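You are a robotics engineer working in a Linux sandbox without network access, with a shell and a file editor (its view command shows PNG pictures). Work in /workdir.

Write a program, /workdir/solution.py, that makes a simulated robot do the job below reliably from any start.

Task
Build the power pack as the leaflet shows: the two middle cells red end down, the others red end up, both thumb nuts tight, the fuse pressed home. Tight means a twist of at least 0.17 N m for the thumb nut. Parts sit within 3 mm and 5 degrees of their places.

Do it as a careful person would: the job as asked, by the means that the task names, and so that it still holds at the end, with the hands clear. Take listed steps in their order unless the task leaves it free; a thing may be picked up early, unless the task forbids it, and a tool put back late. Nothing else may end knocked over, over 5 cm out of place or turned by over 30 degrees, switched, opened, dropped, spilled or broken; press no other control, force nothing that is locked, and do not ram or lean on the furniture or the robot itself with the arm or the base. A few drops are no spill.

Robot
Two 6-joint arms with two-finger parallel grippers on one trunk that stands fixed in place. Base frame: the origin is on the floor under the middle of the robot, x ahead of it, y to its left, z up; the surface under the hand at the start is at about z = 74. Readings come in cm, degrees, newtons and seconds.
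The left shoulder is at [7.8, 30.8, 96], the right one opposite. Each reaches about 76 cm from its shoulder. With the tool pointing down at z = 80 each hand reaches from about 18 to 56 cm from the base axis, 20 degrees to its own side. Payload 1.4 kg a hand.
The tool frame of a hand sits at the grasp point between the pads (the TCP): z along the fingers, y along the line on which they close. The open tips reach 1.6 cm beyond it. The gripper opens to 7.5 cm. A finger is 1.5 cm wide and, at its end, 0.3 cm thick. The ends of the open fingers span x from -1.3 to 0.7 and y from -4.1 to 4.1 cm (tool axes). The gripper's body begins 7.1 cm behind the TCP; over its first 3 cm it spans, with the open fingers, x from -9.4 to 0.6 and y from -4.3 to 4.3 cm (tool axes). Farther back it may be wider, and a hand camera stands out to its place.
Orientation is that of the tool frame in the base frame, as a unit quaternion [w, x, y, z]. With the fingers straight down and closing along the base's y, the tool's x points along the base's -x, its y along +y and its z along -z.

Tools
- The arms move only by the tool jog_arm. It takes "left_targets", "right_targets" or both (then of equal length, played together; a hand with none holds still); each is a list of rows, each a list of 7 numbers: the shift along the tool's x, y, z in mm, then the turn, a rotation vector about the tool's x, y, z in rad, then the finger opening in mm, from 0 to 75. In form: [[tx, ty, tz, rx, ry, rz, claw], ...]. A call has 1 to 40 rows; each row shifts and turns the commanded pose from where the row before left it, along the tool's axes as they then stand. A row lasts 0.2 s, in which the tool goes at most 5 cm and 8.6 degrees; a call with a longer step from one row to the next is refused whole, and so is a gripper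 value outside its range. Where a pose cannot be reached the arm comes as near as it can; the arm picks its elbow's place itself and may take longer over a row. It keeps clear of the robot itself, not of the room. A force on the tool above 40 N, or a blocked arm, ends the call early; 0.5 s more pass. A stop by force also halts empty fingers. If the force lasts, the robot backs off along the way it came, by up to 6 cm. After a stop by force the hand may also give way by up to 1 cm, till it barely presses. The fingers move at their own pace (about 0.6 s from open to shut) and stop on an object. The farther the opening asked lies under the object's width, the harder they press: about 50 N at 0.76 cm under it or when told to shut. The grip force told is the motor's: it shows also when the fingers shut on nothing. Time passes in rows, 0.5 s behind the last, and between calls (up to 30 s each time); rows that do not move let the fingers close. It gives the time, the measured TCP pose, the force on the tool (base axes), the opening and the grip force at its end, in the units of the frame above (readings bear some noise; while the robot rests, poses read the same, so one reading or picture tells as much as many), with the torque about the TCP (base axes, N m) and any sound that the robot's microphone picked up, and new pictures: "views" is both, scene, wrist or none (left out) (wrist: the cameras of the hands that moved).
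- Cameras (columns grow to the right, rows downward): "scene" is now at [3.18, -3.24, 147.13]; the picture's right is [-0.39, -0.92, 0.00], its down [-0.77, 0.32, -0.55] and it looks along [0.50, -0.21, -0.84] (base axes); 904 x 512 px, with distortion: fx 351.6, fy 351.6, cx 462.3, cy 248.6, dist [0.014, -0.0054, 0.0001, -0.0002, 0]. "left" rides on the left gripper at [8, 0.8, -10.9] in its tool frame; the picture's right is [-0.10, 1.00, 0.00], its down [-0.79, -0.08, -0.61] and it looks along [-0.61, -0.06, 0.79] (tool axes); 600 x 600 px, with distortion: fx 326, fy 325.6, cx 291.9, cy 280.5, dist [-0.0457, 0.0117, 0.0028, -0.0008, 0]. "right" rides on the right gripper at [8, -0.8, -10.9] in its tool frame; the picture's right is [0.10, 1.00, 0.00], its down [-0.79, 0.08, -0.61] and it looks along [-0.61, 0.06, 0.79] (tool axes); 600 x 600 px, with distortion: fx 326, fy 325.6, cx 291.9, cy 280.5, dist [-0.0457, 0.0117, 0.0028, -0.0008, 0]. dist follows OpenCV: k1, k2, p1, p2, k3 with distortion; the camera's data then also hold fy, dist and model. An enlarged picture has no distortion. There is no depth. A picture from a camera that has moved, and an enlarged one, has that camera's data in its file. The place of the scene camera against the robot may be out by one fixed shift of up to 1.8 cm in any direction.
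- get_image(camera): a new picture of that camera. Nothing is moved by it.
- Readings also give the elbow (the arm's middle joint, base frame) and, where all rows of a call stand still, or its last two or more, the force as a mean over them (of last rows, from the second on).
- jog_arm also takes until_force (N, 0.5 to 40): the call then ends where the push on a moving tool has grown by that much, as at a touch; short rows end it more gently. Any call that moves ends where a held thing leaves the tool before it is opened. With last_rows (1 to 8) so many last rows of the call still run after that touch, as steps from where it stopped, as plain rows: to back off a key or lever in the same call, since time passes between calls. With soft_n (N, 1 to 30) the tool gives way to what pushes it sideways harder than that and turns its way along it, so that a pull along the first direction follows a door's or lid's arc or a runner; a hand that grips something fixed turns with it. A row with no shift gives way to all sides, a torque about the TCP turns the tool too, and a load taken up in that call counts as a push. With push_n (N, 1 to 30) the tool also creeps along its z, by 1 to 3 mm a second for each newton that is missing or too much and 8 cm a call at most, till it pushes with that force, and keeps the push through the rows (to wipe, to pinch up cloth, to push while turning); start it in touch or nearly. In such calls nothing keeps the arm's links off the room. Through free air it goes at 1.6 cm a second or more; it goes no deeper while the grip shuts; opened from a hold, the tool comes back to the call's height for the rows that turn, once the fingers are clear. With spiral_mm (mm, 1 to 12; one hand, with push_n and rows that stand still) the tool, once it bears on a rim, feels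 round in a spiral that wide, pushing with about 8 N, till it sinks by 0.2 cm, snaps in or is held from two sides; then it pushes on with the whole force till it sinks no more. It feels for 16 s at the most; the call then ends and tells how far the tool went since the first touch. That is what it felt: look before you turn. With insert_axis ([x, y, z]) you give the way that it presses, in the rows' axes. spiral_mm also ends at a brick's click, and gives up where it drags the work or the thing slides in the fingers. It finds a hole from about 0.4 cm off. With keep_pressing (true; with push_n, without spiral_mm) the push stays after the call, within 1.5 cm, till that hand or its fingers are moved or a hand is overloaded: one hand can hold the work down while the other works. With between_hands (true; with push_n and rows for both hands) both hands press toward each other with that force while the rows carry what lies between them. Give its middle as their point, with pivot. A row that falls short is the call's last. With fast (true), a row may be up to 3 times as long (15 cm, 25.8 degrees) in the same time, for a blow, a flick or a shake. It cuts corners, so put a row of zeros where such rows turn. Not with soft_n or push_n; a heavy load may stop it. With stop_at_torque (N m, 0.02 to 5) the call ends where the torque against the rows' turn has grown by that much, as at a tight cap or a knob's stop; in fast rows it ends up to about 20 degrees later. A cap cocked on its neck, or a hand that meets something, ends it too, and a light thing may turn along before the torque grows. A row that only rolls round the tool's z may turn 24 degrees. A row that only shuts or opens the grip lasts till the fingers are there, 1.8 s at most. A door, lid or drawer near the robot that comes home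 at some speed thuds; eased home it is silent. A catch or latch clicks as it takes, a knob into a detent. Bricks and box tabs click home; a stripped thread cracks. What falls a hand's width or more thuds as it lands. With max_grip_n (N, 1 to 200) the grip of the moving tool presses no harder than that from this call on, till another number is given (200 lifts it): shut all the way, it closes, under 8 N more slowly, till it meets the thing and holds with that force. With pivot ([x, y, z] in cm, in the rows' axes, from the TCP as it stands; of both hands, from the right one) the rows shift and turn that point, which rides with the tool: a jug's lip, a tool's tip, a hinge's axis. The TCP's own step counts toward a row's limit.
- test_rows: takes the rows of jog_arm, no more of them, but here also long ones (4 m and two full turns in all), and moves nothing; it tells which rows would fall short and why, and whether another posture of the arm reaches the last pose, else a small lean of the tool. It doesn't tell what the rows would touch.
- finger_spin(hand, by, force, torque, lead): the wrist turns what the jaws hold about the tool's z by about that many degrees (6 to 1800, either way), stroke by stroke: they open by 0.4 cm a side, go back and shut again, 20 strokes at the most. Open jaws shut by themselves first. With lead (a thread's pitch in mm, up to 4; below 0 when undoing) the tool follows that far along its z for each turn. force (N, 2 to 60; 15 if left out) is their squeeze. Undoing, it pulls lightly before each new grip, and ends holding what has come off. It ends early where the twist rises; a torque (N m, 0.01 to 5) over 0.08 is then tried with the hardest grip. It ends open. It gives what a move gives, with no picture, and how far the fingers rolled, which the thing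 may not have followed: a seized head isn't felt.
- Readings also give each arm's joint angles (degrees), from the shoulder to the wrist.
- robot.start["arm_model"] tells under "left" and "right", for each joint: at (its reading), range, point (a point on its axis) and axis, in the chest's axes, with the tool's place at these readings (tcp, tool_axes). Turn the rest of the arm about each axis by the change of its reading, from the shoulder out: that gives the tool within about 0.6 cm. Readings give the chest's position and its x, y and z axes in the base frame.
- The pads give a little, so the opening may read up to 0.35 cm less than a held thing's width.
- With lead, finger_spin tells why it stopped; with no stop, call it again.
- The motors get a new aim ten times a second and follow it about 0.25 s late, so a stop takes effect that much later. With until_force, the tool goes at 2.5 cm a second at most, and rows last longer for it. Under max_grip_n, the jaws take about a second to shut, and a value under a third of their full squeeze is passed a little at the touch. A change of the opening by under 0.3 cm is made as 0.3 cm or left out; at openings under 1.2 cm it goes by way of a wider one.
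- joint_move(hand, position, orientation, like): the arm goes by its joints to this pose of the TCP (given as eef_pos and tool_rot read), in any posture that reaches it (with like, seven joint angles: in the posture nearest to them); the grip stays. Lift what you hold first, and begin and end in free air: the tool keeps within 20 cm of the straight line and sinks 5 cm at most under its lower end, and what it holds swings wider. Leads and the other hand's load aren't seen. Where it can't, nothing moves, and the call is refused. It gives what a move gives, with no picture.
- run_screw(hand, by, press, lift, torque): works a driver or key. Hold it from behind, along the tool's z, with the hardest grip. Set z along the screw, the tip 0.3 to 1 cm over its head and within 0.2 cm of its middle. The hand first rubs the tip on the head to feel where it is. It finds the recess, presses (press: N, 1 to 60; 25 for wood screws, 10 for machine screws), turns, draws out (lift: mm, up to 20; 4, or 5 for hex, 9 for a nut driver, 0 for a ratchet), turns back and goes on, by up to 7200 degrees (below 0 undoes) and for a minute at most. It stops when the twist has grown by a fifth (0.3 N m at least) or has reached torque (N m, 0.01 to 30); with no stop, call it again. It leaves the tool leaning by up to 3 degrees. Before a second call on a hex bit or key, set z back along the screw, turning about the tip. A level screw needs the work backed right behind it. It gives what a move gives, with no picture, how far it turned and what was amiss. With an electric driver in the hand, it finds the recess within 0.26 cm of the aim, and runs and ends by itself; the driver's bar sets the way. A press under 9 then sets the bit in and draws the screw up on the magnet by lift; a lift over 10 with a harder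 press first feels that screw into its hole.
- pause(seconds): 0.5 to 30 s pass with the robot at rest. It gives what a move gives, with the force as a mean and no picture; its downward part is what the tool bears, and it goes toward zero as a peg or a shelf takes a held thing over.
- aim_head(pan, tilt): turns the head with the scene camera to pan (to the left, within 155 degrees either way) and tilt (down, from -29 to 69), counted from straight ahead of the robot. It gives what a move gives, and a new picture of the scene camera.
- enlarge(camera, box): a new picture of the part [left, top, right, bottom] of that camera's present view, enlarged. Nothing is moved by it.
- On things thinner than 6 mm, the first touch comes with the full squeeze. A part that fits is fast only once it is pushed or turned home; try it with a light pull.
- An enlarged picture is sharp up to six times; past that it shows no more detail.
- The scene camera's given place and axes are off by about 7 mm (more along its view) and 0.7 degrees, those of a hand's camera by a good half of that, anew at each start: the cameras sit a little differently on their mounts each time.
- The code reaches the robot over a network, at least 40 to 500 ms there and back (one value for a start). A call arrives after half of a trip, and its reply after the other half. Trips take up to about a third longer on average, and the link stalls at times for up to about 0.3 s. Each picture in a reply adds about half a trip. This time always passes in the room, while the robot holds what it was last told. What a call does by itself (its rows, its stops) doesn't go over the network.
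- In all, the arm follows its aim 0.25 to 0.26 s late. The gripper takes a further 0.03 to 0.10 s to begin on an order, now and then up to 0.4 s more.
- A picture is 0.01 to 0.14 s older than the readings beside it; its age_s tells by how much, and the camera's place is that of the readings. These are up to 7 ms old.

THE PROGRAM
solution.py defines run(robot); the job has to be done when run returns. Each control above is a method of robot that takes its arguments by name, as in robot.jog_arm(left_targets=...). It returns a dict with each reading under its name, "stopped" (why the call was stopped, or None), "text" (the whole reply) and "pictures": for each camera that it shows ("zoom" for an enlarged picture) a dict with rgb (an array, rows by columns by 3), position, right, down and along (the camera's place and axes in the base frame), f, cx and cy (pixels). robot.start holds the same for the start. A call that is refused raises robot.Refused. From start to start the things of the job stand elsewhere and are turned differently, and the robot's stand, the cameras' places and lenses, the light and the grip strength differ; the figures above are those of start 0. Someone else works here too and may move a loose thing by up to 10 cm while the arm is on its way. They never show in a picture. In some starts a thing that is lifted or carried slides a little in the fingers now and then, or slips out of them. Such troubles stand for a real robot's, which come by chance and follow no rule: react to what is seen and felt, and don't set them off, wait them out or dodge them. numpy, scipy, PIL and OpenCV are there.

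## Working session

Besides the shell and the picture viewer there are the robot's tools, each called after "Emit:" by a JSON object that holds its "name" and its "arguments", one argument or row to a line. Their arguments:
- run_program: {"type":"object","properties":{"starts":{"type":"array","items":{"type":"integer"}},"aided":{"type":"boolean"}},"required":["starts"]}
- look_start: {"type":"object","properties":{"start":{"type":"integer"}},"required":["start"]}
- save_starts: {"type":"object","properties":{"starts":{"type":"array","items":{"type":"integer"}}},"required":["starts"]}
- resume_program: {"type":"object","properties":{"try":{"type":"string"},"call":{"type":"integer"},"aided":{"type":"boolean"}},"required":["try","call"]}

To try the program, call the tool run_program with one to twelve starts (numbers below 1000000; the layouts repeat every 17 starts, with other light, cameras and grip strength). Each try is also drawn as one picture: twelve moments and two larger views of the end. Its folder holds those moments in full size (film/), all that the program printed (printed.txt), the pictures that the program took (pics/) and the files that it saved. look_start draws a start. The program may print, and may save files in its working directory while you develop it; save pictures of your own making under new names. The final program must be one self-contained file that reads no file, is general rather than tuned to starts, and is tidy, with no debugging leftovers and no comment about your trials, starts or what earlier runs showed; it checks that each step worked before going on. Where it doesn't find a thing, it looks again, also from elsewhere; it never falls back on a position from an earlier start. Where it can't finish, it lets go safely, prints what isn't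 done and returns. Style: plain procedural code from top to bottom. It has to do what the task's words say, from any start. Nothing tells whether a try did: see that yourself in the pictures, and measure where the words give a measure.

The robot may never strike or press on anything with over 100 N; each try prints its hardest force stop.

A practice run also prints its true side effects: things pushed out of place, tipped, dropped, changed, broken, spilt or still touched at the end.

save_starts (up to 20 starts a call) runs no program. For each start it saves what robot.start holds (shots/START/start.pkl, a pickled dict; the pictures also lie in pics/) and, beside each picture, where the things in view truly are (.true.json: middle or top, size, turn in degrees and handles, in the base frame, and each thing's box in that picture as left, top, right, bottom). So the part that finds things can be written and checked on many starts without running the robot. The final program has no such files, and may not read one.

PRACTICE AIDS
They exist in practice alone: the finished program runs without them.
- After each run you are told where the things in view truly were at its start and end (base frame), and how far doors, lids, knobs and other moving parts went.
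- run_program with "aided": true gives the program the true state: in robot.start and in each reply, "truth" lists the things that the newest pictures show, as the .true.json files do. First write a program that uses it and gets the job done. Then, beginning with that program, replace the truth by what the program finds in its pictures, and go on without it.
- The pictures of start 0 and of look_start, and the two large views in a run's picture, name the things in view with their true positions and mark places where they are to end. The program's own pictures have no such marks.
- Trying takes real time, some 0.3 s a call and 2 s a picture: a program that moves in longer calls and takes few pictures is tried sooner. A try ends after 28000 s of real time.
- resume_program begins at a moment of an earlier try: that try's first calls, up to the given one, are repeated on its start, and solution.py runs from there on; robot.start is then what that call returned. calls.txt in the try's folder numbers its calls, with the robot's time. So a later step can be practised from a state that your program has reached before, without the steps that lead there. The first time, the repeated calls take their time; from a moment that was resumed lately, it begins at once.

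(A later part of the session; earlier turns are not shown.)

```bash
cd /workdir/dev; cat src/a_math.py src/b_vision.py src/c_models.py
```

```text
import functools
import itertools

import numpy as np
import cv2
from scipy.optimize import least_squares
from scipy.spatial import ConvexHull
from scipy.spatial.transform import Rotation

UP = np.array([0.0, 0.0, 1.0])
TABLE = 74.0


# ----------------------------------------------------------------------------- poses (cm, degrees)

def rot(v):
    return cv2.Rodrigues(np.array(v, float).reshape(3, 1))[0]


def rotvec(R):
    return Rotation.from_matrix(R).as_rotvec()


def rx(degrees):
    c, s = np.cos(np.radians(degrees)), np.sin(np.radians(degrees))
    return np.array([[1, 0, 0], [0, c, -s], [0, s, c]])


def ry(degrees):
    c, s = np.cos(np.radians(degrees)), np.sin(np.radians(degrees))
    return np.array([[c, 0, s], [0, 1, 0], [-s, 0, c]])


def rz(degrees):
    c, s = np.cos(np.radians(degrees)), np.sin(np.radians(degrees))
    return np.array([[c, -s, 0], [s, c, 0], [0, 0, 1]])


def pose(R=None, p=(0, 0, 0)):
    T = np.eye(4)
    if R is not None:
        T[:3, :3] = R
    T[:3, 3] = p
    return T


def inv(T):
    return pose(T[:3, :3].T, -T[:3, :3].T @ T[:3, 3])


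def move_points(T, points):
    return np.asarray(points, float) @ T[:3, :3].T + T[:3, 3]


def unit(v):
    return v / np.maximum(np.linalg.norm(v, axis=-1, keepdims=True), 1e-9)


# ----------------------------------------------------------------------------- shapes

def outline_box(hx, hy, r=0.0, at=(0, 0)):
    """Corners of a rectangle with rounded corners, counter-clockwise."""
    points = []
    for k, (sx, sy) in enumerate(((1, 1), (-1, 1), (-1, -1), (1, -1))):
        for a in np.linspace(0, np.pi / 2, 5 if r else 1) + k * np.pi / 2:
            points.append((at[0] + sx * (hx - r) + r * np.cos(a), at[1] + sy * (hy - r) + r * np.sin(a)))
    return np.array(points)


def outline_disc(r, at=(0, 0), n=28, phase=0.0):
    a = phase + np.arange(n) * 2 * np.pi / n
    return np.c_[np.cos(a), np.sin(a)] * r * (1.004 if n > 12 else 1) + at


def prism(outline, z0, z1, colour, holes=(), bevel=0.0, step=0.2):
    """An upright convex solid with round through holes: its planes and sample points on its edges."""
    side = np.roll(outline, -1, 0) - outline
    length = np.linalg.norm(side, axis=1)
    along = np.c_[side / length[:, None], np.zeros(len(side))]
    normal = np.c_[along[:, 1], -along[:, 0], along[:, 2]]
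    planes = np.r_[np.c_[normal, (normal[:, :2] * outline).sum(1)], [(0, 0, 1, z1), (0, 0, -1, -z0)]]
    edges = []
    for k in range(len(outline)):
        n = max(1, round(length[k] / step))
        for t in (np.arange(n) + 0.5) / n:
            for z, cap in ((z0, -UP), (z1, UP)):
                point = np.r_[outline[k] + t * side[k], z] - bevel * (normal[k] + cap)
                edges.append(np.r_[point, along[k], normal[k], cap, bevel])
        n = round((z1 - z0) / step)
        for t in (np.arange(n) + 0.5) / max(n, 1):
            edges.append(np.r_[outline[k], z0 + t * (z1 - z0), UP, normal[k], normal[k - 1], 0])
    for x, y, r in holes:
        for a in np.arange(0, 2 * np.pi, 2 * np.pi / max(12, round(2 * np.pi * r / step))):
            out = np.array([np.cos(a), np.sin(a), 0])
            edges.append(np.r_[np.r_[x, y, z1] + r * out, np.cross(UP, out), UP, -UP - 1e-3 * out, 0])
    middle = np.r_[outline.mean(0), (z0 + z1) / 2]
    corners = np.r_[np.c_[outline, np.full(len(outline), z0)], np.c_[outline, np.full(len(outline), z1)]]
    return dict(planes=planes, edges=np.array(edges), colour=colour, holes=holes, z=(z0, z1), frame=np.eye(4),
                corners=corners, middle=middle, radius=np.linalg.norm(corners - middle, axis=1).max())


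def hull(corners, colour="none", step=0.6):
    """A convex solid by its corners. Without a colour it only hides things and takes up room."""
    corners = np.array(corners, float)
    mesh = ConvexHull(corners)
    edges = []
    for face, others in enumerate(mesh.neighbors):
        for k, other in enumerate(others):
            n1, n2 = mesh.equations[[face, other], :3]
            a, b = corners[sorted(np.delete(mesh.simplices[face], k))]
            n = round(np.linalg.norm(b - a) / step) if face < other and n1 @ n2 < 0.9999 else 0
            edges += [np.r_[a + (b - a) * (i + 0.5) / n, unit(b - a), n1, n2, 0] for i in range(n)]
    planes = np.unique(mesh.equations.round(6), axis=0) * (1, 1, 1, -1)
    middle = corners.mean(0)
    return dict(planes=planes, edges=np.reshape(edges, (-1, 13)), colour=colour, holes=(), frame=np.eye(4),
                corners=corners, middle=middle, radius=np.linalg.norm(corners - middle, axis=1).max())


def placed(shape, T):
    return [dict(s, frame=T @ s["frame"]) for s in shape]


def cast(shape, rays):
    """For unit rays from the origin: the distance to the first solid that each meets, and its index."""
    near, which = np.full(len(rays), np.inf), np.full(len(rays), -1)
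    for k, s in enumerate(shape):
        back = inv(s["frame"])
        eye, d = back[:3, 3], rays @ back[:3, :3].T
        to = s["middle"] - eye
        ids = np.flatnonzero(to @ to - (d @ to) ** 2 < s["radius"] ** 2)
        if not len(ids):
            continue
        d = d[ids]
        slope = d @ s["planes"][:, :3].T
        t = (s["planes"][:, 3] - s["planes"][:, :3] @ eye) / np.where(abs(slope) < 1e-9, 1e-9, slope)
        t_in, t_out = np.where(slope < 0, t, -np.inf).max(1), np.where(slope >= 0, t, np.inf).min(1)
        hit = (t_in < t_out) & (t_in > 0)
        for x, y, r in s["holes"]:
            a, b = (eye[:2] + d[:, :2] * u[:, None] - (x, y) for u in (t_in, t_out))
            inside = np.hypot(*a.T) < r
            hit &= ~(inside & (np.hypot(*b.T) < r))
            t_in = np.where(inside, t_out - 1e-3, t_in)
        hit &= t_in < near[ids]
        near[ids[hit]], which[ids[hit]] = t_in[hit], k
    return near, which


def contour(shape, T, others=()):
    """The visible outline of a shape at pose T in the camera's frame, among other solids in that frame.

    Gives points and outward directions in the shape's frame, and the colour on either side."""
    own = placed(shape, T)
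    points, outward, owner = [], [], []
    for k, s in enumerate(own):
        e, R = s["edges"], s["frame"][:3, :3]
        if not len(e) or s["colour"] == "none":
            continue
        p = move_points(s["frame"], e[:, :3])
        n1, n2 = e[:, 6:9] @ R.T, e[:, 9:12] @ R.T
        keep = (n1 * p).sum(1) * (n2 * p).sum(1) < 0
        out = unit(np.cross(e[keep, 3:6] @ R.T, p[keep]))
        out *= np.sign((out * (n1 + n2)[keep]).sum(1))[:, None]
        points.append(p[keep] + out * e[keep, 12:13])
        outward.append(out)
        owner.append(np.full(keep.sum(), k))
    p, out, owner = np.concatenate(points), np.concatenate(outward), np.concatenate(owner)
    scene = own + list(others)
    colours = np.array([COLOURS.index(s["colour"]) for s in scene] + [0])
    depth = np.linalg.norm(p, axis=1)
    _, inner = cast(scene, unit(p - 0.05 * out))
    beyond, outer = cast(scene, unit(p + 0.1 * out))
    keep = (inner == owner) & (beyond > depth - 0.3) & (p[:, 2] > 1)
    rim = outer == owner
    keep &= np.where(rim, colours[owner] != COLOURS.index("black"), colours[outer] != colours[owner])
    behind = np.where(rim, 0, colours[outer])
    return move_points(inv(T), p[keep]), out[keep] @ T[:3, :3], colours[owner][keep], behind[keep]


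# ----------------------------------------------------------------------------- pictures

COLOURS = ["none", "black", "white", "grey", "red", "orange", "brass", "green", "blue", "wood"]
HUES = {"red": (2, 15, 0.26), "orange": (33, 15, 0.2), "brass": (62, 24, 0.12), "green": (148, 35, 0.13),
        "blue": (-122, 35, 0.12), "wood": (46, 22, 0.08)}


def likeness(rgb):
    """How much each pixel looks like each of COLOURS, from 0 to 1. Greys are told apart by contrast alone."""
    total = rgb.sum(-1) + 20
    u, v = (rgb[..., 0] - rgb[..., 1]) / total, (rgb[..., 1] - rgb[..., 2]) / total
    strength, hue = np.hypot(u, v), np.degrees(np.arctan2(v, u))
    plain = np.clip((0.2 - strength) / 0.1, 0, 1)
    maps = [np.ones_like(total), np.clip((330 - total) / 120, 0, 1) * np.maximum(plain, total < 90), plain, plain]
    for name in COLOURS[4:]:
        middle, width, full = HUES[name]
        off = abs((hue - middle + 180) % 360 - 180)
        maps.append(np.clip(2 - off / width * 1.3, 0, 1) * np.clip(1.5 * strength / full - 0.5, 0, 1))
    brass = COLOURS.index("brass")
    maps[brass] = np.maximum(maps[brass], np.clip((rgb[..., :2].min(-1) - 215) / 25, 0, 1))
    return np.stack(maps, -1).astype(np.float32)


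def project(picture, p):
    return p[..., :2] / np.maximum(p[..., 2:], 0.1) * picture["f"] + (picture["cx"], picture["cy"])


def sample(image, uv):
    """Bilinear samples of an image at an array of pixel places of shape (rows, columns, 2)."""
    return cv2.remap(image, uv.astype(np.float32), None, cv2.INTER_LINEAR, borderMode=cv2.BORDER_REPLICATE)


def step_match(inside, outside, colour, behind):
    """How well pairs of colours across an edge agree with the expected ones, from 0 to 1."""
    a, b = likeness(inside), likeness(outside)
    pick = lambda maps, c: np.take_along_axis(maps, np.broadcast_to(c[..., None], maps.shape[:-1] + (1,)), -1)[..., 0]
    brighter = np.log((inside.sum(-1) + 20) / (outside.sum(-1) + 20))
    change = np.linalg.norm(inside - outside, axis=-1) / (inside.sum(-1) + outside.sum(-1) + 40)
    contrast = np.select([colour == 1, colour == 2, colour == 3],
                         [-brighter / 0.45, brighter / 0.18, change / 0.06], 1.3 * (1 - pick(b, colour)))
    contrast = np.where((colour <= 3) & (behind > 3), np.maximum(contrast, pick(b, behind) - pick(a, behind)), contrast)
    return pick(a, colour) * np.clip(contrast, 0, 1) * np.where(behind > 3, 0.4 + 0.6 * pick(b, behind), 1)


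def edge_candidates(picture, uv, normal, colour, behind, reach):
    """Along each normal: the offsets in pixels of the three steps that fit best, and their merits."""
    gap = picture["gap"]
    s = np.arange(-reach - gap - 1, reach + gap + 2)
    profile = sample(picture["image"], uv[:, None] + s[None, :, None] * normal[:, None])
    slope = np.linalg.norm(profile[:, 2:] - profile[:, :-2], axis=-1)[:, gap - 1:len(s) - gap - 1]
    before, here, after = slope[:, :-2], slope[:, 1:-1], slope[:, 2:]
    inside, outside = profile[:, 1:-2 * gap - 1], profile[:, 2 * gap + 1:-1]
    merit = step_match(inside, outside, colour[:, None], behind[:, None])
    merit *= (here >= before) & (here > after)
    merit *= np.clip(here / (0.25 * np.linalg.norm(inside - outside, axis=-1) + 4), 0, 1) ** 2
    offset = s[gap + 1:-gap - 1] + 0.5 * (after - before) / np.maximum(2 * here - before - after, 1e-3)
    best = np.argsort(-merit, 1)[:, :3]
    return np.take_along_axis(offset, best, 1), np.take_along_axis(merit, best, 1)


def in_picture(picture, uv, margin=3):
    h, w = picture["image"].shape[:2]
    return (uv[..., 0] > margin) & (uv[..., 1] > margin) & (uv[..., 0] < w - margin) & (uv[..., 1] < h - margin)


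def nudge(T, d):
    return T @ pose(rot(d[3:]), d[:3])


def difference(A, B):
    """The nudge that takes A to B."""
    D = inv(A) @ B
    return np.r_[D[:3, 3], rotvec(D[:3, :3])]


def refine(picture, shape, T, prior, spread, others=(), reach=0.5):
    """Fits a shape's pose in the camera's frame to the edges in a picture.

    The pose is expected at prior, give or take spread (cm and degrees, in the shape's own axes).
    Gives the pose, the share of the outline that was found, and the number of outline points."""
    stiffness = np.diag(1 / np.r_[spread[:3], np.radians(spread[3:])] ** 2)
    scale = picture["f"] / np.linalg.norm(T[:3, 3])
    fine = max(0.8, 0.025 * scale)
    for span in (max(reach * scale, 4), max(0.4 * reach * scale, 4), 3 * fine + 1):
        points, out, colour, behind = contour(shape, T, others)
        p = move_points(T, points)
        uv = project(picture, p)
        keep = in_picture(picture, uv)
        if keep.sum() < 12:
            return T, 0.0, int(keep.sum())
        points, uv = points[keep], uv[keep]
        normal = unit(project(picture, p[keep] + 0.01 * out[keep] @ T[:3, :3].T) - uv)
        offset, merit = edge_candidates(picture, uv, normal, colour[keep], behind[keep], int(np.ceil(span)))
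        for sigma in np.geomspace(max(span / 2, fine), max(span / 6, fine), 6):
            p = move_points(T, points)
            miss = offset - ((project(picture, p) - uv) * normal).sum(1)[:, None]
            weight = merit * np.exp(-0.5 * (miss / sigma) ** 2)
            found = weight.max(1)
            weight /= weight.sum(1, keepdims=True) + 0.15
            g = picture["f"] / p[:, 2:] * np.c_[normal, -(normal * p[:, :2]).sum(1) / p[:, 2]] @ T[:3, :3]
            J = np.c_[g, np.cross(points, g)]
            trust = 0.5 / sigma ** 2
            H = trust * J.T @ (J * weight.sum(1)[:, None]) + stiffness
            T = nudge(T, np.linalg.solve(H, trust * J.T @ (weight * miss).sum(1) + stiffness @ difference(T, prior)))
    return T, float(np.minimum(found / 0.5, 1).mean()), len(points)


def search(picture, shape, starts, shifts, others=(), slack=0.2, keep=3):
    """Slides a shape's outline over a picture. starts are poses and shifts are vectors, in the camera's frame.

    Gives the best few poses that differ from each other, each with its score."""
    blur = 0.35 * slack * picture["f"] / np.linalg.norm(starts[0][:3, 3])
    image = cv2.GaussianBlur(picture["image"], (0, 0), max(blur, 0.5))
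    results = []
    for T in starts:
        points, out, colour, behind = contour(shape, T, [s for s in others if s["colour"] != "none"])
        if len(points) < 12:
            continue
        ids = np.linspace(0, len(points) - 1, min(len(points), 110)).astype(int)
        p, out = move_points(T, points[ids]), out[ids] @ T[:3, :3].T
        inner, outer = (project(picture, shifts[:, None] + p + side * slack * out) for side in (-1, 1))
        match = step_match(sample(image, inner), sample(image, outer), colour[ids][None], behind[ids][None])
        seen = in_picture(picture, inner)
        if "covered" in picture:
            seen &= sample(picture["covered"], inner) < 0.5
        score = (match * seen).sum(1) / np.maximum(seen.sum(1), 0.6 * len(ids))
        results += [(float(score[k]), pose(p=shifts[k]) @ T) for k in np.argsort(-score)[:keep * 4]]
    best = []
    for score, T in sorted(results, key=lambda r: -r[0]):
        apart = [difference(T, B) for _, B in best]
        if len(best) < keep and all(np.linalg.norm(d[:3]) > 4 * slack or np.linalg.norm(d[3:]) > 0.3 for d in apart):
            best.append((score, T))
    return best


def camera_frame(picture):
    return pose(rot(rotvec(np.array([picture["right"], picture["down"], picture["along"]]).T)), picture["position"])


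def prepare(picture):
    """Readies a picture without distortion for fitting."""
    rgb = picture["rgb"].astype(np.float32)
    small = rgb[::6, ::6].reshape(-1, 3)
    grey = small[(np.ptp(small, axis=1) < 0.25 * small.max(1)) & (small.min(1) > 60) & (small.max(1) < 235)]
    cast_of = np.median(grey / grey.mean(1, keepdims=True), 0) if len(grey) > 200 else np.ones(3)
    return dict(image=cv2.GaussianBlur(rgb / cast_of.astype(np.float32), (0, 0), 0.8), gap=3,
                frame=camera_frame(picture), f=picture["f"], cx=picture["cx"], cy=picture["cy"])


# ----------------------------------------------------------------------------- the parts
# Each part's frame sits in the middle of its underside, with z up and x along the pack.

COLUMN, ROW, POST = 2.7, 1.7, 5.61
SOCKETS = [(i * COLUMN, j * ROW) for i in (0, -1, 1) for j in (1, -1)]
POSTS = [(-POST, 0), (POST, 0)]


def decal(outline, z, colour, step=0.2):
    return prism(outline, z, z + 0.01, colour, step=step)


def white_plate(outline, height, holes):
    """Only the top of a white plate stands out from the table; its sides are in shade."""
    return [prism(outline, 0, height - 0.02, "none", holes), prism(outline, height - 0.02, height, "white", holes)]


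BASE = [prism(outline_box(8.15, 4.43), 0, 1.1, "none"), decal(outline_box(8.13, 4.41), 1.11, "white", 0.3),
        prism(outline_box(4.29, 3.08, 0.37), 1.12, 2.55, "black", [(x, y, 1.0) for x, y in SOCKETS]),
        prism(outline_box(0.77, 1.27, 0.15, (7.41, 0)), 1.12, 2.31, "brass", bevel=0.12)]
BASE += [decal(outline_disc(0.62, at), 1.2, "white") for at in SOCKETS]
BASE += [prism(outline_disc(0.647, at, 6, np.pi / 6), 1.12, 6.25, "brass") for at in POSTS]
BASE += [prism(outline_disc(0.29, at, 16), 6.25, 9.9, "grey", bevel=0.08) for at in POSTS]
BASE += [decal(outline_box(*arm, at=(x, -3.8)), 1.12, "red") for x in (-COLUMN, COLUMN)
         for arm in ((0.415, 0.108), (0.108, 0.415))]
CELL = [prism(outline_disc(0.92), 0, 5.25, "green", bevel=0.05),
        prism(outline_disc(0.92), 5.25, 6.5, "red", bevel=0.05), decal(outline_disc(0.415), 6.5, "grey")]
FRAME = white_plate(outline_box(6.61, 2.97, 0.42), 0.8, [(*at, 0.965) for at in SOCKETS] + [(*at, 0.345) for at in POSTS])
WIDE = [prism(outline_box(2.6, 2.95, 0.5), 0, 1.2, "blue", bevel=0.03), decal(outline_box(2.01, 2.26), 1.2, "orange")]
NARROW = [prism(outline_box(1.25, 2.95, 0.5), 0, 1.2, "red", bevel=0.03), decal(outline_box(0.66, 2.26), 1.2, "orange")]
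BOARD = [prism(outline_box(6.6, 2.49), 1.3, 1.6, "green", [(x, y, 0.378) for x, y in POSTS]),
         prism(outline_box(1.69, 0.585), 1.6, 2.87, "black"),
         prism(outline_box(1.085, 0.435, at=(-2.51, -1.86)), 1.6, 2.39, "white")]
BOARD += [prism(outline_box(0.4, 0.45, at=(x, 1.66)), 1.6, 1.82, "black") for x in (-0.6, 0.6, 1.8, 3.0)]
BOARD += [prism(outline_disc(0.6, at, 8), 0, 1.3, "none", [(*at, 0.378)]) for at in POSTS]
NUT = [prism(outline_disc(1.19), 0.43, 1.4, "brass", [(0, 0, 0.32)], step=0.15),
       prism(outline_disc(0.6, n=8), 0, 0.43, "none")]
FUSE = [prism(outline_box(1.44, 0.45, 0.1), 1.19, 3.3, "orange", bevel=0.08, step=0.15)]
FUSE += [prism(outline_box(0.41, 0.03, at=(x, 0)), 0, 1.19, "grey", step=0.15) for x in (-0.83, 0.83)]
HOLDER = white_plate(outline_box(6.6, 4.6, 0.5), 1.6, [(x, y, 1.0) for x in (-4.6, 0, 4.6) for y in (-2.7, 2.7)])
REST = [prism(outline_box(8.75, 3.5), 0, 0.5, "wood", step=0.4),
        prism(outline_box(0.48, 3.2, at=(-6.6, 0)), 0.5, 1.6, "wood", step=0.4),
        prism(outline_box(0.48, 3.2, at=(1.4, 0)), 0.5, 1.6, "wood", step=0.4),
        prism(outline_box(0.9, 1.8, at=(6.85, 0)), 0.5, 2.1, "wood", step=0.4)]
LEAFLET = placed([prism(outline_box(15.1, 21.1, at=(15.1, 0)), -0.1, 0, "white", step=0.8)], pose(ry(-60)))
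LEAFLET += [hull([(x, y, z) for x, z in ((0.4, 0), (15.5, 26), (24, 26), (24, 0)) for y in (-21, 21)], step=1.5)]


# ----------------------------------------------------------------------------- the hand

TIP = 1.5
FINGER = [(TIP, -0.45, 0.65, 0.27), (-1.2, -2.7, 0.68, 0.72), (-5.0, -6.0, 0.7, 2.6), (-7.1, -8.8, 0.7, 3.2)]


def block(xs, ys, zs):
    return hull([(x, y, z) for x in xs for y in ys for z in zs])


def fingers(opening, pad=0.0):
    """The fingers in the tool's frame, grown by pad."""
    return [hull([(x, side * (opening / 2 + y), z + pad * (z > 0)) for z, x0, x1, thick in levels
                  for x in (x0 - pad, x1 + pad) for y in (-pad, thick + pad)])
            for side in (-1, 1) for levels in zip(FINGER, FINGER[1:])]


def fingertips():
    """The faces that make the outline of the wide open fingers, as the hand's camera sees it."""
    solids = []
    for side in (-1, 1):
        inner = ((0.65, 1.4), (-0.41, 1.4), (-1.61, 0.1), (-4.23, -3.9), (0.65, -3.9))
        solids.append(hull([(x, side * y, z) for x, z in inner for y in (3.765, 3.785)], "black", 0.08))
        for edge in (((1.4, 0.25), (-0.94, 0.67), (-3.9, 0.67)), ((0.06, 0.1), (-3.9, 1.88))):
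            solids.append(hull([(x, side * (3.765 + y), z) for z, thick in edge for y in (0.01, thick)
                                for x in (0.62, 0.64)], "black", 0.08))
    return [dict(s, edges=s["edges"][s["edges"][:, 2] > -2.9]) for s in solids]


PALM = [block((-9.8, 1.2), (-5.2, 5.2), (-6.2, -10.2))]
WRIST = [block((6.3, 10), (-2.7, 2.7), (-9.2, -13.4)), block((-1, 8), (-1.5, 1.5), (-10, -14)),
         block((-8.4, -0.4), (-4, 4), (-10, -17)), block((-9.9, 1.1), (-5.5, 5.5), (-14, -28))]
```

```bash
cd /workdir/dev; cat src/d_kin.py src/e_arm.py src/f_calib.py
```

```text
# ----------------------------------------------------------------------------- the arms' geometry
# Joint angles are counted as on the right arm, with the wrist's sideways joint from its middle.

SIDE = {"left": 1, "right": -1}
LOW = np.array([-120, -60, 24, -84, -80, -112.0])
HIGH = np.array([120, 110, 168, 84, 80, 112.0])
AXES = (2, 1, 1, 1, 0, 2)


def link_frames(hand, q):
    """The frames of the six joints and of the tool."""
    steps = [pose(rz(q[0]), (6, 30 * SIDE[hand], 96)), pose(ry(q[1]), (2, 0, 0)), pose(ry(q[2]), (0, 0, 26.4)),
             pose(ry(q[3]), (-6, 0, 24.5)), pose(rx(q[4]), (0, 0, 7.4)), pose(rz(q[5])), pose(p=(4.4, 0, 16.625))]
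    frames = [steps[0]]
    for step in steps[1:]:
        frames.append(frames[-1] @ step)
    return frames


def forward(hand, q):
    return link_frames(hand, q)[-1]


def jacobian(hand, q):
    """The tool's shift (cm) and turn (degrees) in base axes for a degree of each joint."""
    frames = link_frames(hand, q)
    axes = np.array([F[:3, a] for F, a in zip(frames, AXES)])
    arms = frames[-1][:3, 3] - np.array([F[:3, 3] for F in frames[:6]])
    return np.r_[np.radians(np.cross(axes, arms).T), axes.T]


def inverse(hand, T):
    """The joint angles for a tool pose, or None where it is too far."""
    wrist = T[:3, 3] - T[:3, :3] @ (4.4, 0, 16.625) - (6, 30 * SIDE[hand], 96)
    q1 = np.degrees(np.arctan2(wrist[1], wrist[0]))
    M = rz(-q1) @ T[:3, :3]
    pitch = np.degrees(np.arctan2(M[0, 2], M[2, 2])) % 360
    q5 = np.degrees(np.arcsin(np.clip(-M[1, 2], -1, 1)))
    N = (ry(pitch) @ rx(q5)).T @ M
    out = np.hypot(wrist[0], wrist[1]) - 2 - 7.4 * np.sin(np.radians(pitch))
    up = wrist[2] - 7.4 * np.cos(np.radians(pitch))
    forearm = np.hypot(24.5, 6)
    c = (out ** 2 + up ** 2 - 26.4 ** 2 - forearm ** 2) / (2 * 26.4 * forearm)
    if abs(c) > 1:
        return None
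    bend = np.arccos(c)
    q2 = np.degrees(np.arctan2(out, up) - np.arctan2(forearm * np.sin(bend), 26.4 + forearm * c))
    q3 = np.degrees(bend + np.arctan2(6, 24.5))
    return np.array([q1, q2, q3, pitch - q2 - q3, q5, np.degrees(np.arctan2(N[1, 0], N[0, 0]))])


def room(hand, T):
    """How many degrees the joints keep from their limits at a tool pose; negative where it is out of reach."""
    q = inverse(hand, T)
    return -90.0 if q is None else float(np.minimum(q - LOW, HIGH - q).min())


def pointing(yaw, lean=0.0):
    """The tool pointing down with its camera toward -x, its tip leaning away from the camera, then turned by yaw."""
    return rz(yaw) @ ry(180 - lean)


def read_pose(reply, hand):
    w, x, y, z = reply[hand + "_tool_rot"]
    return pose(Rotation.from_quat([x, y, z, w]).as_matrix(), reply[hand + "_eef_pos"])


# ----------------------------------------------------------------------------- driving the arms
# The joints lag behind their aim by a band of friction. Every move leads each joint by that band,
# and ends by taking the lead away, so that the arm does not creep on.

BAND = np.array([0.35, 0.72, 0.72, 0.62, 0.68, 0.62])
LAG = np.array([0.05, 0.1, 0.08, 0.17, 0.17, 0.17])
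ROW_TIME = 0.2


class Trouble(Exception):
    """A step did not go as planned."""


def make_arm(robot, hand):
    """An arm's state. Its joint angles q are the readings plus the offsets found by calibration."""
    read = inverse(hand, read_pose(robot.start, hand))
    mount = inv(read_pose(robot.start, hand)) @ camera_frame(robot.start["pictures"][hand])
    return dict(robot=robot, hand=hand, q=read, aim=read, offset=np.zeros(6), band=BAND.copy(), mount=mount,
                claw=7.5, width=robot.start[hand + "_grip_width"], held=None, adrift=False)


def tool(arm):
    return forward(arm["hand"], arm["q"])


def take_reply(arm, reply):
    read = inverse(arm["hand"], read_pose(reply, arm["hand"]))
    if read is None:
        read = np.array(reply[arm["hand"] + "_joint angles"])[[0, 1, 3, 4, 5, 6]] - (0, 0, 0, 0, 90, 0)
        read[[0, 4, 5]] *= -SIDE[arm["hand"]]
    arm.update(q=read + arm["offset"], width=reply[arm["hand"] + "_grip_width"], reply=reply)
    if reply["stopped"]:
        arm.update(aim=read, adrift=True)


def send(arm, aims, **options):
    """Sends a series of joint aims as rows. Gives why the arm stopped early, or None."""
    hand, rows, last = arm["hand"], [], arm["aim"]
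    for aim in aims:
        d = difference(forward(hand, last), forward(hand, aim))
        n = int(max(np.linalg.norm(d[:3]) / 4.8, np.degrees(np.linalg.norm(d[3:])) / 8.3)) + 1
        for k in range(n):
            d = difference(*(forward(hand, last + (aim - last) * j / n) for j in (k, k + 1)))
            rows.append([*(10 * d[:3]).tolist(), *d[3:].tolist(), 10 * float(arm["claw"])])
        last = aim
    arm["aim"] = last
    for first in range(0, len(rows), 40):
        reply = arm["robot"].jog_arm(**{hand + "_targets": rows[first:first + 40]}, views="none", **options)
        take_reply(arm, reply)
        if reply["stopped"]:
            return reply["stopped"]
    return None


def drive(arm, path, wait=2, free=True, **options):
    """Follows joint angles, one set to a row. In free air, the miss at the end is learnt from."""
    path = np.r_[[arm["q"]], path]
    speed = np.gradient(np.r_[path, path[-1:]], axis=0)[:-1] / ROW_TIME
    speed[[0, -1]] = 0
    way, run, aims = np.zeros(6), np.zeros(6), []
    for k, q in enumerate(path):
        step = path[min(k + 1, len(path) - 1)] - path[max(k - 1, 0)]
        turned = (abs(step) > 0.04) & (np.sign(step) != way)
        way = np.where(turned, np.sign(step), way)
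        run = np.where(turned, 0, run) + abs(q - path[max(k - 1, 0)])
        band = arm["band"] + (0, 0.95 * max(np.sin(np.radians(q[1])), 0), 0, 0, 0, 0)
        aims.append(q - arm["offset"] + way * band + LAG * speed[k])
    stopped = send(arm, aims + aims[-1:] * wait + [path[-1] - arm["offset"]], **options)
    if free and not stopped:
        miss = np.where((run > 1) | arm["adrift"], arm["q"] - path[-1], 0)
        arm["aim"] = arm["aim"] + miss * (1.0 if arm["adrift"] else 0.6)
        arm["band"] = np.clip(arm["band"] - 0.1 * way * np.clip(miss, -0.5, 0.5), 0.6 * BAND, 1.6 * BAND)
        arm["adrift"] = False
    return stopped


def between(a, b, n=None):
    """Joint angles on the way from a to b, without a."""
    n = n or int(abs(b - a).max() / 3) + 1
    return [a + (b - a) * k / n for k in range(1, n + 1)]


def straight(hand, A, B):
    """Joint angles along a straight line between two tool poses, or None where it leaves the arm's reach."""
    d = difference(A, B)
    n = int(max(np.linalg.norm(d[:3]), np.degrees(np.linalg.norm(d[3:])) / 3)) + 1
    path = [inverse(hand, nudge(A, d * k / n)) for k in range(1, n + 1)]
    return None if any(q is None for q in path) else path


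def paced(arm, path, speed):
    """One set of joint angles to a row along a path, easing in and out of speed (cm/s)."""
    path = np.r_[[arm["q"]], path]
    poses = [forward(arm["hand"], q) for q in path]
    steps = np.array([difference(A, B) for A, B in zip(poses, poses[1:])])
    rows = np.max([np.linalg.norm(steps[:, :3], axis=1) / (speed * ROW_TIME),
                   np.degrees(np.linalg.norm(steps[:, 3:], axis=1)) / min(7.2, 0.7 * speed),
                   abs(np.diff(path, axis=0)).max(1) / 9], axis=0)
    done = np.r_[0, np.cumsum(rows + 1e-6)]
    n = int(done[-1] + 2.6)
    pace = np.minimum(1, np.minimum(np.arange(n) + 1.2, np.arange(n)[::-1] + 0.7) / 2.2)
    return np.array([np.interp(np.cumsum(pace) / pace.sum() * done[-1], done, joint) for joint in path.T]).T


def line(arm, T, speed=8.0, **options):
    path = straight(arm["hand"], tool(arm), T)
    if path is None:
        raise Trouble("a move leaves the arm's reach")
    return drive(arm, paced(arm, path, speed), **options)


def set_fingers(arm, opening, force=None):
    arm["claw"] = float(np.clip(opening, 0, 7.5))
    send(arm, [arm["aim"]] * 2, **({"max_grip_n": force} if force else {}))


def settle(arm, T, within, back=UP, tries=4):
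    """Brings the tool to a pose within so many cm across the direction back, from which it comes in.

    Joints stick when they are moved by a little, so each try backs off and comes in afresh."""
    hand = arm["hand"]
    goal, away = inverse(hand, T), inverse(hand, pose(p=1.3 * back) @ T)
    if goal is None or away is None:
        raise Trouble("a pose is out of reach")
    J = jacobian(hand, goal)[:3]
    across = np.eye(3) - np.outer(back, back)
    signs = np.array(list(itertools.product((-1, 1), repeat=6)))
    options = signs * np.maximum(abs(away - goal), (0.9, 1.4, 1.4, 1.4, 1.3, 1.3))
    swing = options @ J.T
    away = goal + options[np.argmin(np.linalg.norm(swing - 1.3 * back, axis=1))]
    for _ in range(tries):
        miss = tool(arm)[:3, 3] - T[:3, 3]
        turn = np.degrees(np.linalg.norm(difference(tool(arm), T)[3:]))
        if np.linalg.norm(across @ miss) < within and abs(miss @ back) < within + 0.12 and turn < 0.5 + 6 * within:
            return True
        if drive(arm, between(arm["q"], away, 2) + [away] + between(away, goal, 4)):
            return False
    return False


# ----------------------------------------------------------------------------- room for the hands

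def body_of(solids):
    """Solids gathered for distance tests."""
    points, planes = [], []
    for s in solids:
        edges = s["edges"][:, :3]
        points.append(move_points(s["frame"], edges[::1 + len(edges) // 110]))
        planes.append(s["planes"] * (1, 1, 1, -1) @ inv(s["frame"]))
    sizes = np.array([len(p) for p in planes])
    return dict(points=np.concatenate(points), planes=np.concatenate(planes), starts=np.cumsum(sizes) - sizes)


def outside(body, points):
    """How far the nearest of the points lies outside a body; a little less than that by its corners."""
    if not len(points):
        return np.inf
    heights = body["planes"][:, :3] @ points.T + body["planes"][:, 3:]
    return float(np.maximum.reduceat(heights, body["starts"]).min())


@functools.lru_cache(200)
def hand_solids(opening):
    return fingers(opening) + PALM + WRIST


@functools.lru_cache(200)
def hand_body(opening):
    return body_of(hand_solids(opening))


def moved(body, T):
    points = move_points(T, body["points"])
    return dict(body, points=points, planes=body["planes"] @ inv(T), low=points.min(0), high=points.max(0))


def gap(body, obstacles, enough=3.0):
    """The room between a body and other bodies, counted no further than enough."""
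    for other in obstacles:
        if enough > 0 and (other["low"] < body["high"] + enough).all() and (other["high"] > body["low"] - enough).all():
            for a, b in ((body, other), (other, body)):
                near = ((b["points"] > a["low"] - enough) & (b["points"] < a["high"] + enough)).all(1)
                enough = min(enough, outside(a, b["points"][near]))
    return enough


# ----------------------------------------------------------------------------- looking with the hands

SIGHT = unit(np.array([-0.42, 0.0, 0.91]))


def corners_of(shape, T):
    return np.concatenate([move_points(T @ s["frame"], s["corners"]) for s in shape])


def grid(reach, step, heights=(0.0,)):
    ticks = np.arange(-round(reach / step), round(reach / step) + 1) * step
    return np.array([(x, y, z) for x in ticks for y in ticks for z in heights if np.hypot(x, y) <= reach + step / 2])


def hand_picture(arm, u, v, half):
    """A square from a hand's camera, enlarged, with the camera's calibrated pose and the fingers that are in the way."""
    size = min(arm["robot"].start["pictures"][arm["hand"]]["rgb"].shape[:2])
    half = int(np.clip(half, size / 8, size / 2))
    u, v = np.clip((u, v), half, size - half).astype(int).tolist()
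    reply = arm["robot"].enlarge(camera=arm["hand"], box=[u - half, v - half, u + half, v + half])
    picture = prepare(reply["pictures"]["zoom"])
    own = placed(hand_outline(round(arm["width"], 1)), inv(arm["mount"]))
    return dict(picture, frame=tool(arm) @ arm["mount"], own=own, covered=coverage(picture, own))


@functools.lru_cache(200)
def hand_outline(opening):
    return fingers(opening + 0.1, 0.1) + PALM


def look(arm, points, margin=1.5):
    """A picture from a hand's camera that takes in these places."""
    lens = arm["robot"].start["pictures"][arm["hand"]]
    seen = move_points(inv(tool(arm) @ arm["mount"]), points)
    uv = np.clip(project(lens, seen), 0, lens["rgb"].shape[0])
    half = np.ptp(uv, axis=0).max() / 2 + margin * lens["f"] / max(seen[:, 2].mean(), 5)
    return hand_picture(arm, *(uv.min(0) + uv.max(0)) / 2, half)


def coverage(picture, solids):
    """Marks the pixels that these solids, given in the camera's frame, cover."""
    mask = np.zeros(picture["image"].shape[:2], np.float32)
    for s in solids:
        corners = move_points(s["frame"], s["corners"])
        corners = corners[corners[:, 2] > 0.5]
        if len(corners) > 2:
            cv2.fillConvexPoly(mask, cv2.convexHull(project(picture, corners).clip(-4000, 4000).astype(np.int32)), 1)
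    return mask


def sighting_poses(hand, target, count):
    """Joint angles, as unlike each other as may be, from which a hand's camera sees a target from the robot's side."""
    options = []
    bearing = np.degrees(np.arctan2(target[1] - 30 * SIDE[hand], target[0] - 6))
    for turn, lean, sway, height in itertools.product(range(-90, 91, 15), (-10, 5, 20, 35), (-15, 0, 15), (17, 21)):
        R = rz(bearing + turn) @ rx(sway) @ pointing(0, lean)
        sight, camera = R @ SIGHT, R @ (8, 0, -10.9)
        distance = (TABLE + height + camera[2] - target[2]) / max(-sight[2], 0.01)
        T = pose(R, target - distance * sight - camera)
        front = move_points(T, hand_body(7.5)["points"])[:, 0].max()
        if distance < 40 and room(hand, T) > 6 and T[0, 3] > 20 and front < target[0] + 5 and T[1, 3] * SIDE[hand] > -18:
            options.append(inverse(hand, T))
    if len(options) < count:
        raise Trouble("the base cannot be seen from near enough")
    options = np.array(options)
    chosen = [options[np.argmin(np.linalg.norm(options - options.mean(0), axis=1))]]
    while len(chosen) < count:
        apart = np.linalg.norm((options[:, None] - np.array(chosen)) * (1, 1, 1, 1, 1, 0.7), axis=2)
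        chosen.append(options[apart.min(1).argmax()])
    return sorted(chosen, key=lambda q: q[5] * SIDE[hand])


def find_fingers(arm, pictures):
    """Sets the camera's place on the hand from the fingers' outline in pictures with different backgrounds."""
    picture = dict(pictures[0], image=np.percentile([p["image"] for p in pictures], 75, axis=0).astype(np.float32))
    del picture["covered"]
    shape, expected = fingertips(), inv(arm["mount"])
    T = search(picture, shape, [expected], grid(1.0, 0.1, (-1, -0.5, 0, 0.5, 1)), slack=0.12, keep=1)[0][1]
    T, score, _ = refine(picture, shape, T, expected, (0.5, 0.5, 0.5, 0.02, 0.02, 0.02), reach=0.3)
    arm["fingers"] = (T, np.array([0.06, 0.04, 0.1])) if score > 0.6 else (expected, np.full(3, 0.35))


def solve_offsets(arms, sightings, base):
    """Fits the joints' offsets, the cameras' mounts and the base's place to all sightings of the base."""

    def unpack(x):
        fits = {arm["hand"]: (v[:6], inv(nudge(arm["fingers"][0], np.r_[v[6:9], np.radians(v[9:])])))
                for arm, v in zip(arms, x[4:].reshape(-1, 12))}
        return fits, pose(p=x[:3]) @ base @ pose(rz(x[3]))

    def misses(x):
        fits, place = unpack(x)
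        out = [x[:4] / (0.7, 0.7, 0.03, 0.4)]
        out += [v / np.r_[[2.5] * 6, arm["fingers"][1], [0.3] * 3] for arm, v in zip(arms, x[4:].reshape(-1, 12))]
        for hand, read, seen in sightings:
            d = difference(forward(hand, read + fits[hand][0]) @ fits[hand][1] @ seen, place)
            out.append(np.r_[d[:3] / (0.06, 0.06, 0.08), np.degrees(d[3:]) / 0.25])
        return np.concatenate(out)

    result = least_squares(misses, np.zeros(4 + 12 * len(arms)), loss="soft_l1", f_scale=2)
    fits, place = unpack(result.x)
    for arm in arms:
        offset, arm["mount"] = fits[arm["hand"]]
        arm["q"], arm["offset"] = arm["q"] - arm["offset"] + offset, offset
    return place, float(np.sqrt(np.mean(result.fun[-6 * len(sightings):] ** 2)))


def park_pose(hand):
    return inverse(hand, pose(pointing(0), (22, 45 * SIDE[hand], 100)))


def calibrate(arms, base):
    """Looks at the base from several postures of each arm to learn where the hands and cameras truly are."""
    sightings, expected = [], base
    for arm in arms:
        arm["fingers"] = (inv(arm["mount"]), np.full(3, 0.35))
    for arm in arms:
        lens, pictures, before = arm["robot"].start["pictures"][arm["hand"]], [], len(sightings)
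        for q in sighting_poses(arm["hand"], base[:3, 3] + 2 * UP, 5):
            drive(arm, paced(arm, between(arm["q"], q), 20))
            picture = hand_picture(arm, lens["cx"], lens["cy"] - 0.2 * lens["f"], 0.58 * lens["f"])
            pictures.append(picture)
            view = inv(picture["frame"])
            starts = [view @ expected @ pose(rz(turn)) for turn in (-6, 0, 6)]
            fits = []
            for _, T in search(picture, BASE, starts, grid(5, 0.3, (-2, 0, 2)), slack=0.3, keep=2):
                for reach in (1.0, 0.3):
                    T, score, _ = refine(picture, BASE, T, T, (2, 2, 2, 4, 4, 4), picture["own"], reach)
                fits.append((score, T))
            score, T = max(fits, key=lambda fit: fit[0])
            if score > 0.6:
                sightings.append((arm["hand"], arm["q"] - arm["offset"], T))
                expected, _ = solve_offsets(arms, sightings, base)
        if len(sightings) < before + 3:
            raise Trouble("the %s hand's camera does not see the base" % arm["hand"])
        find_fingers(arm, pictures)
        drive(arm, paced(arm, between(arm["q"], park_pose(arm["hand"])), 20))
    return solve_offsets(arms, sightings, base)
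```

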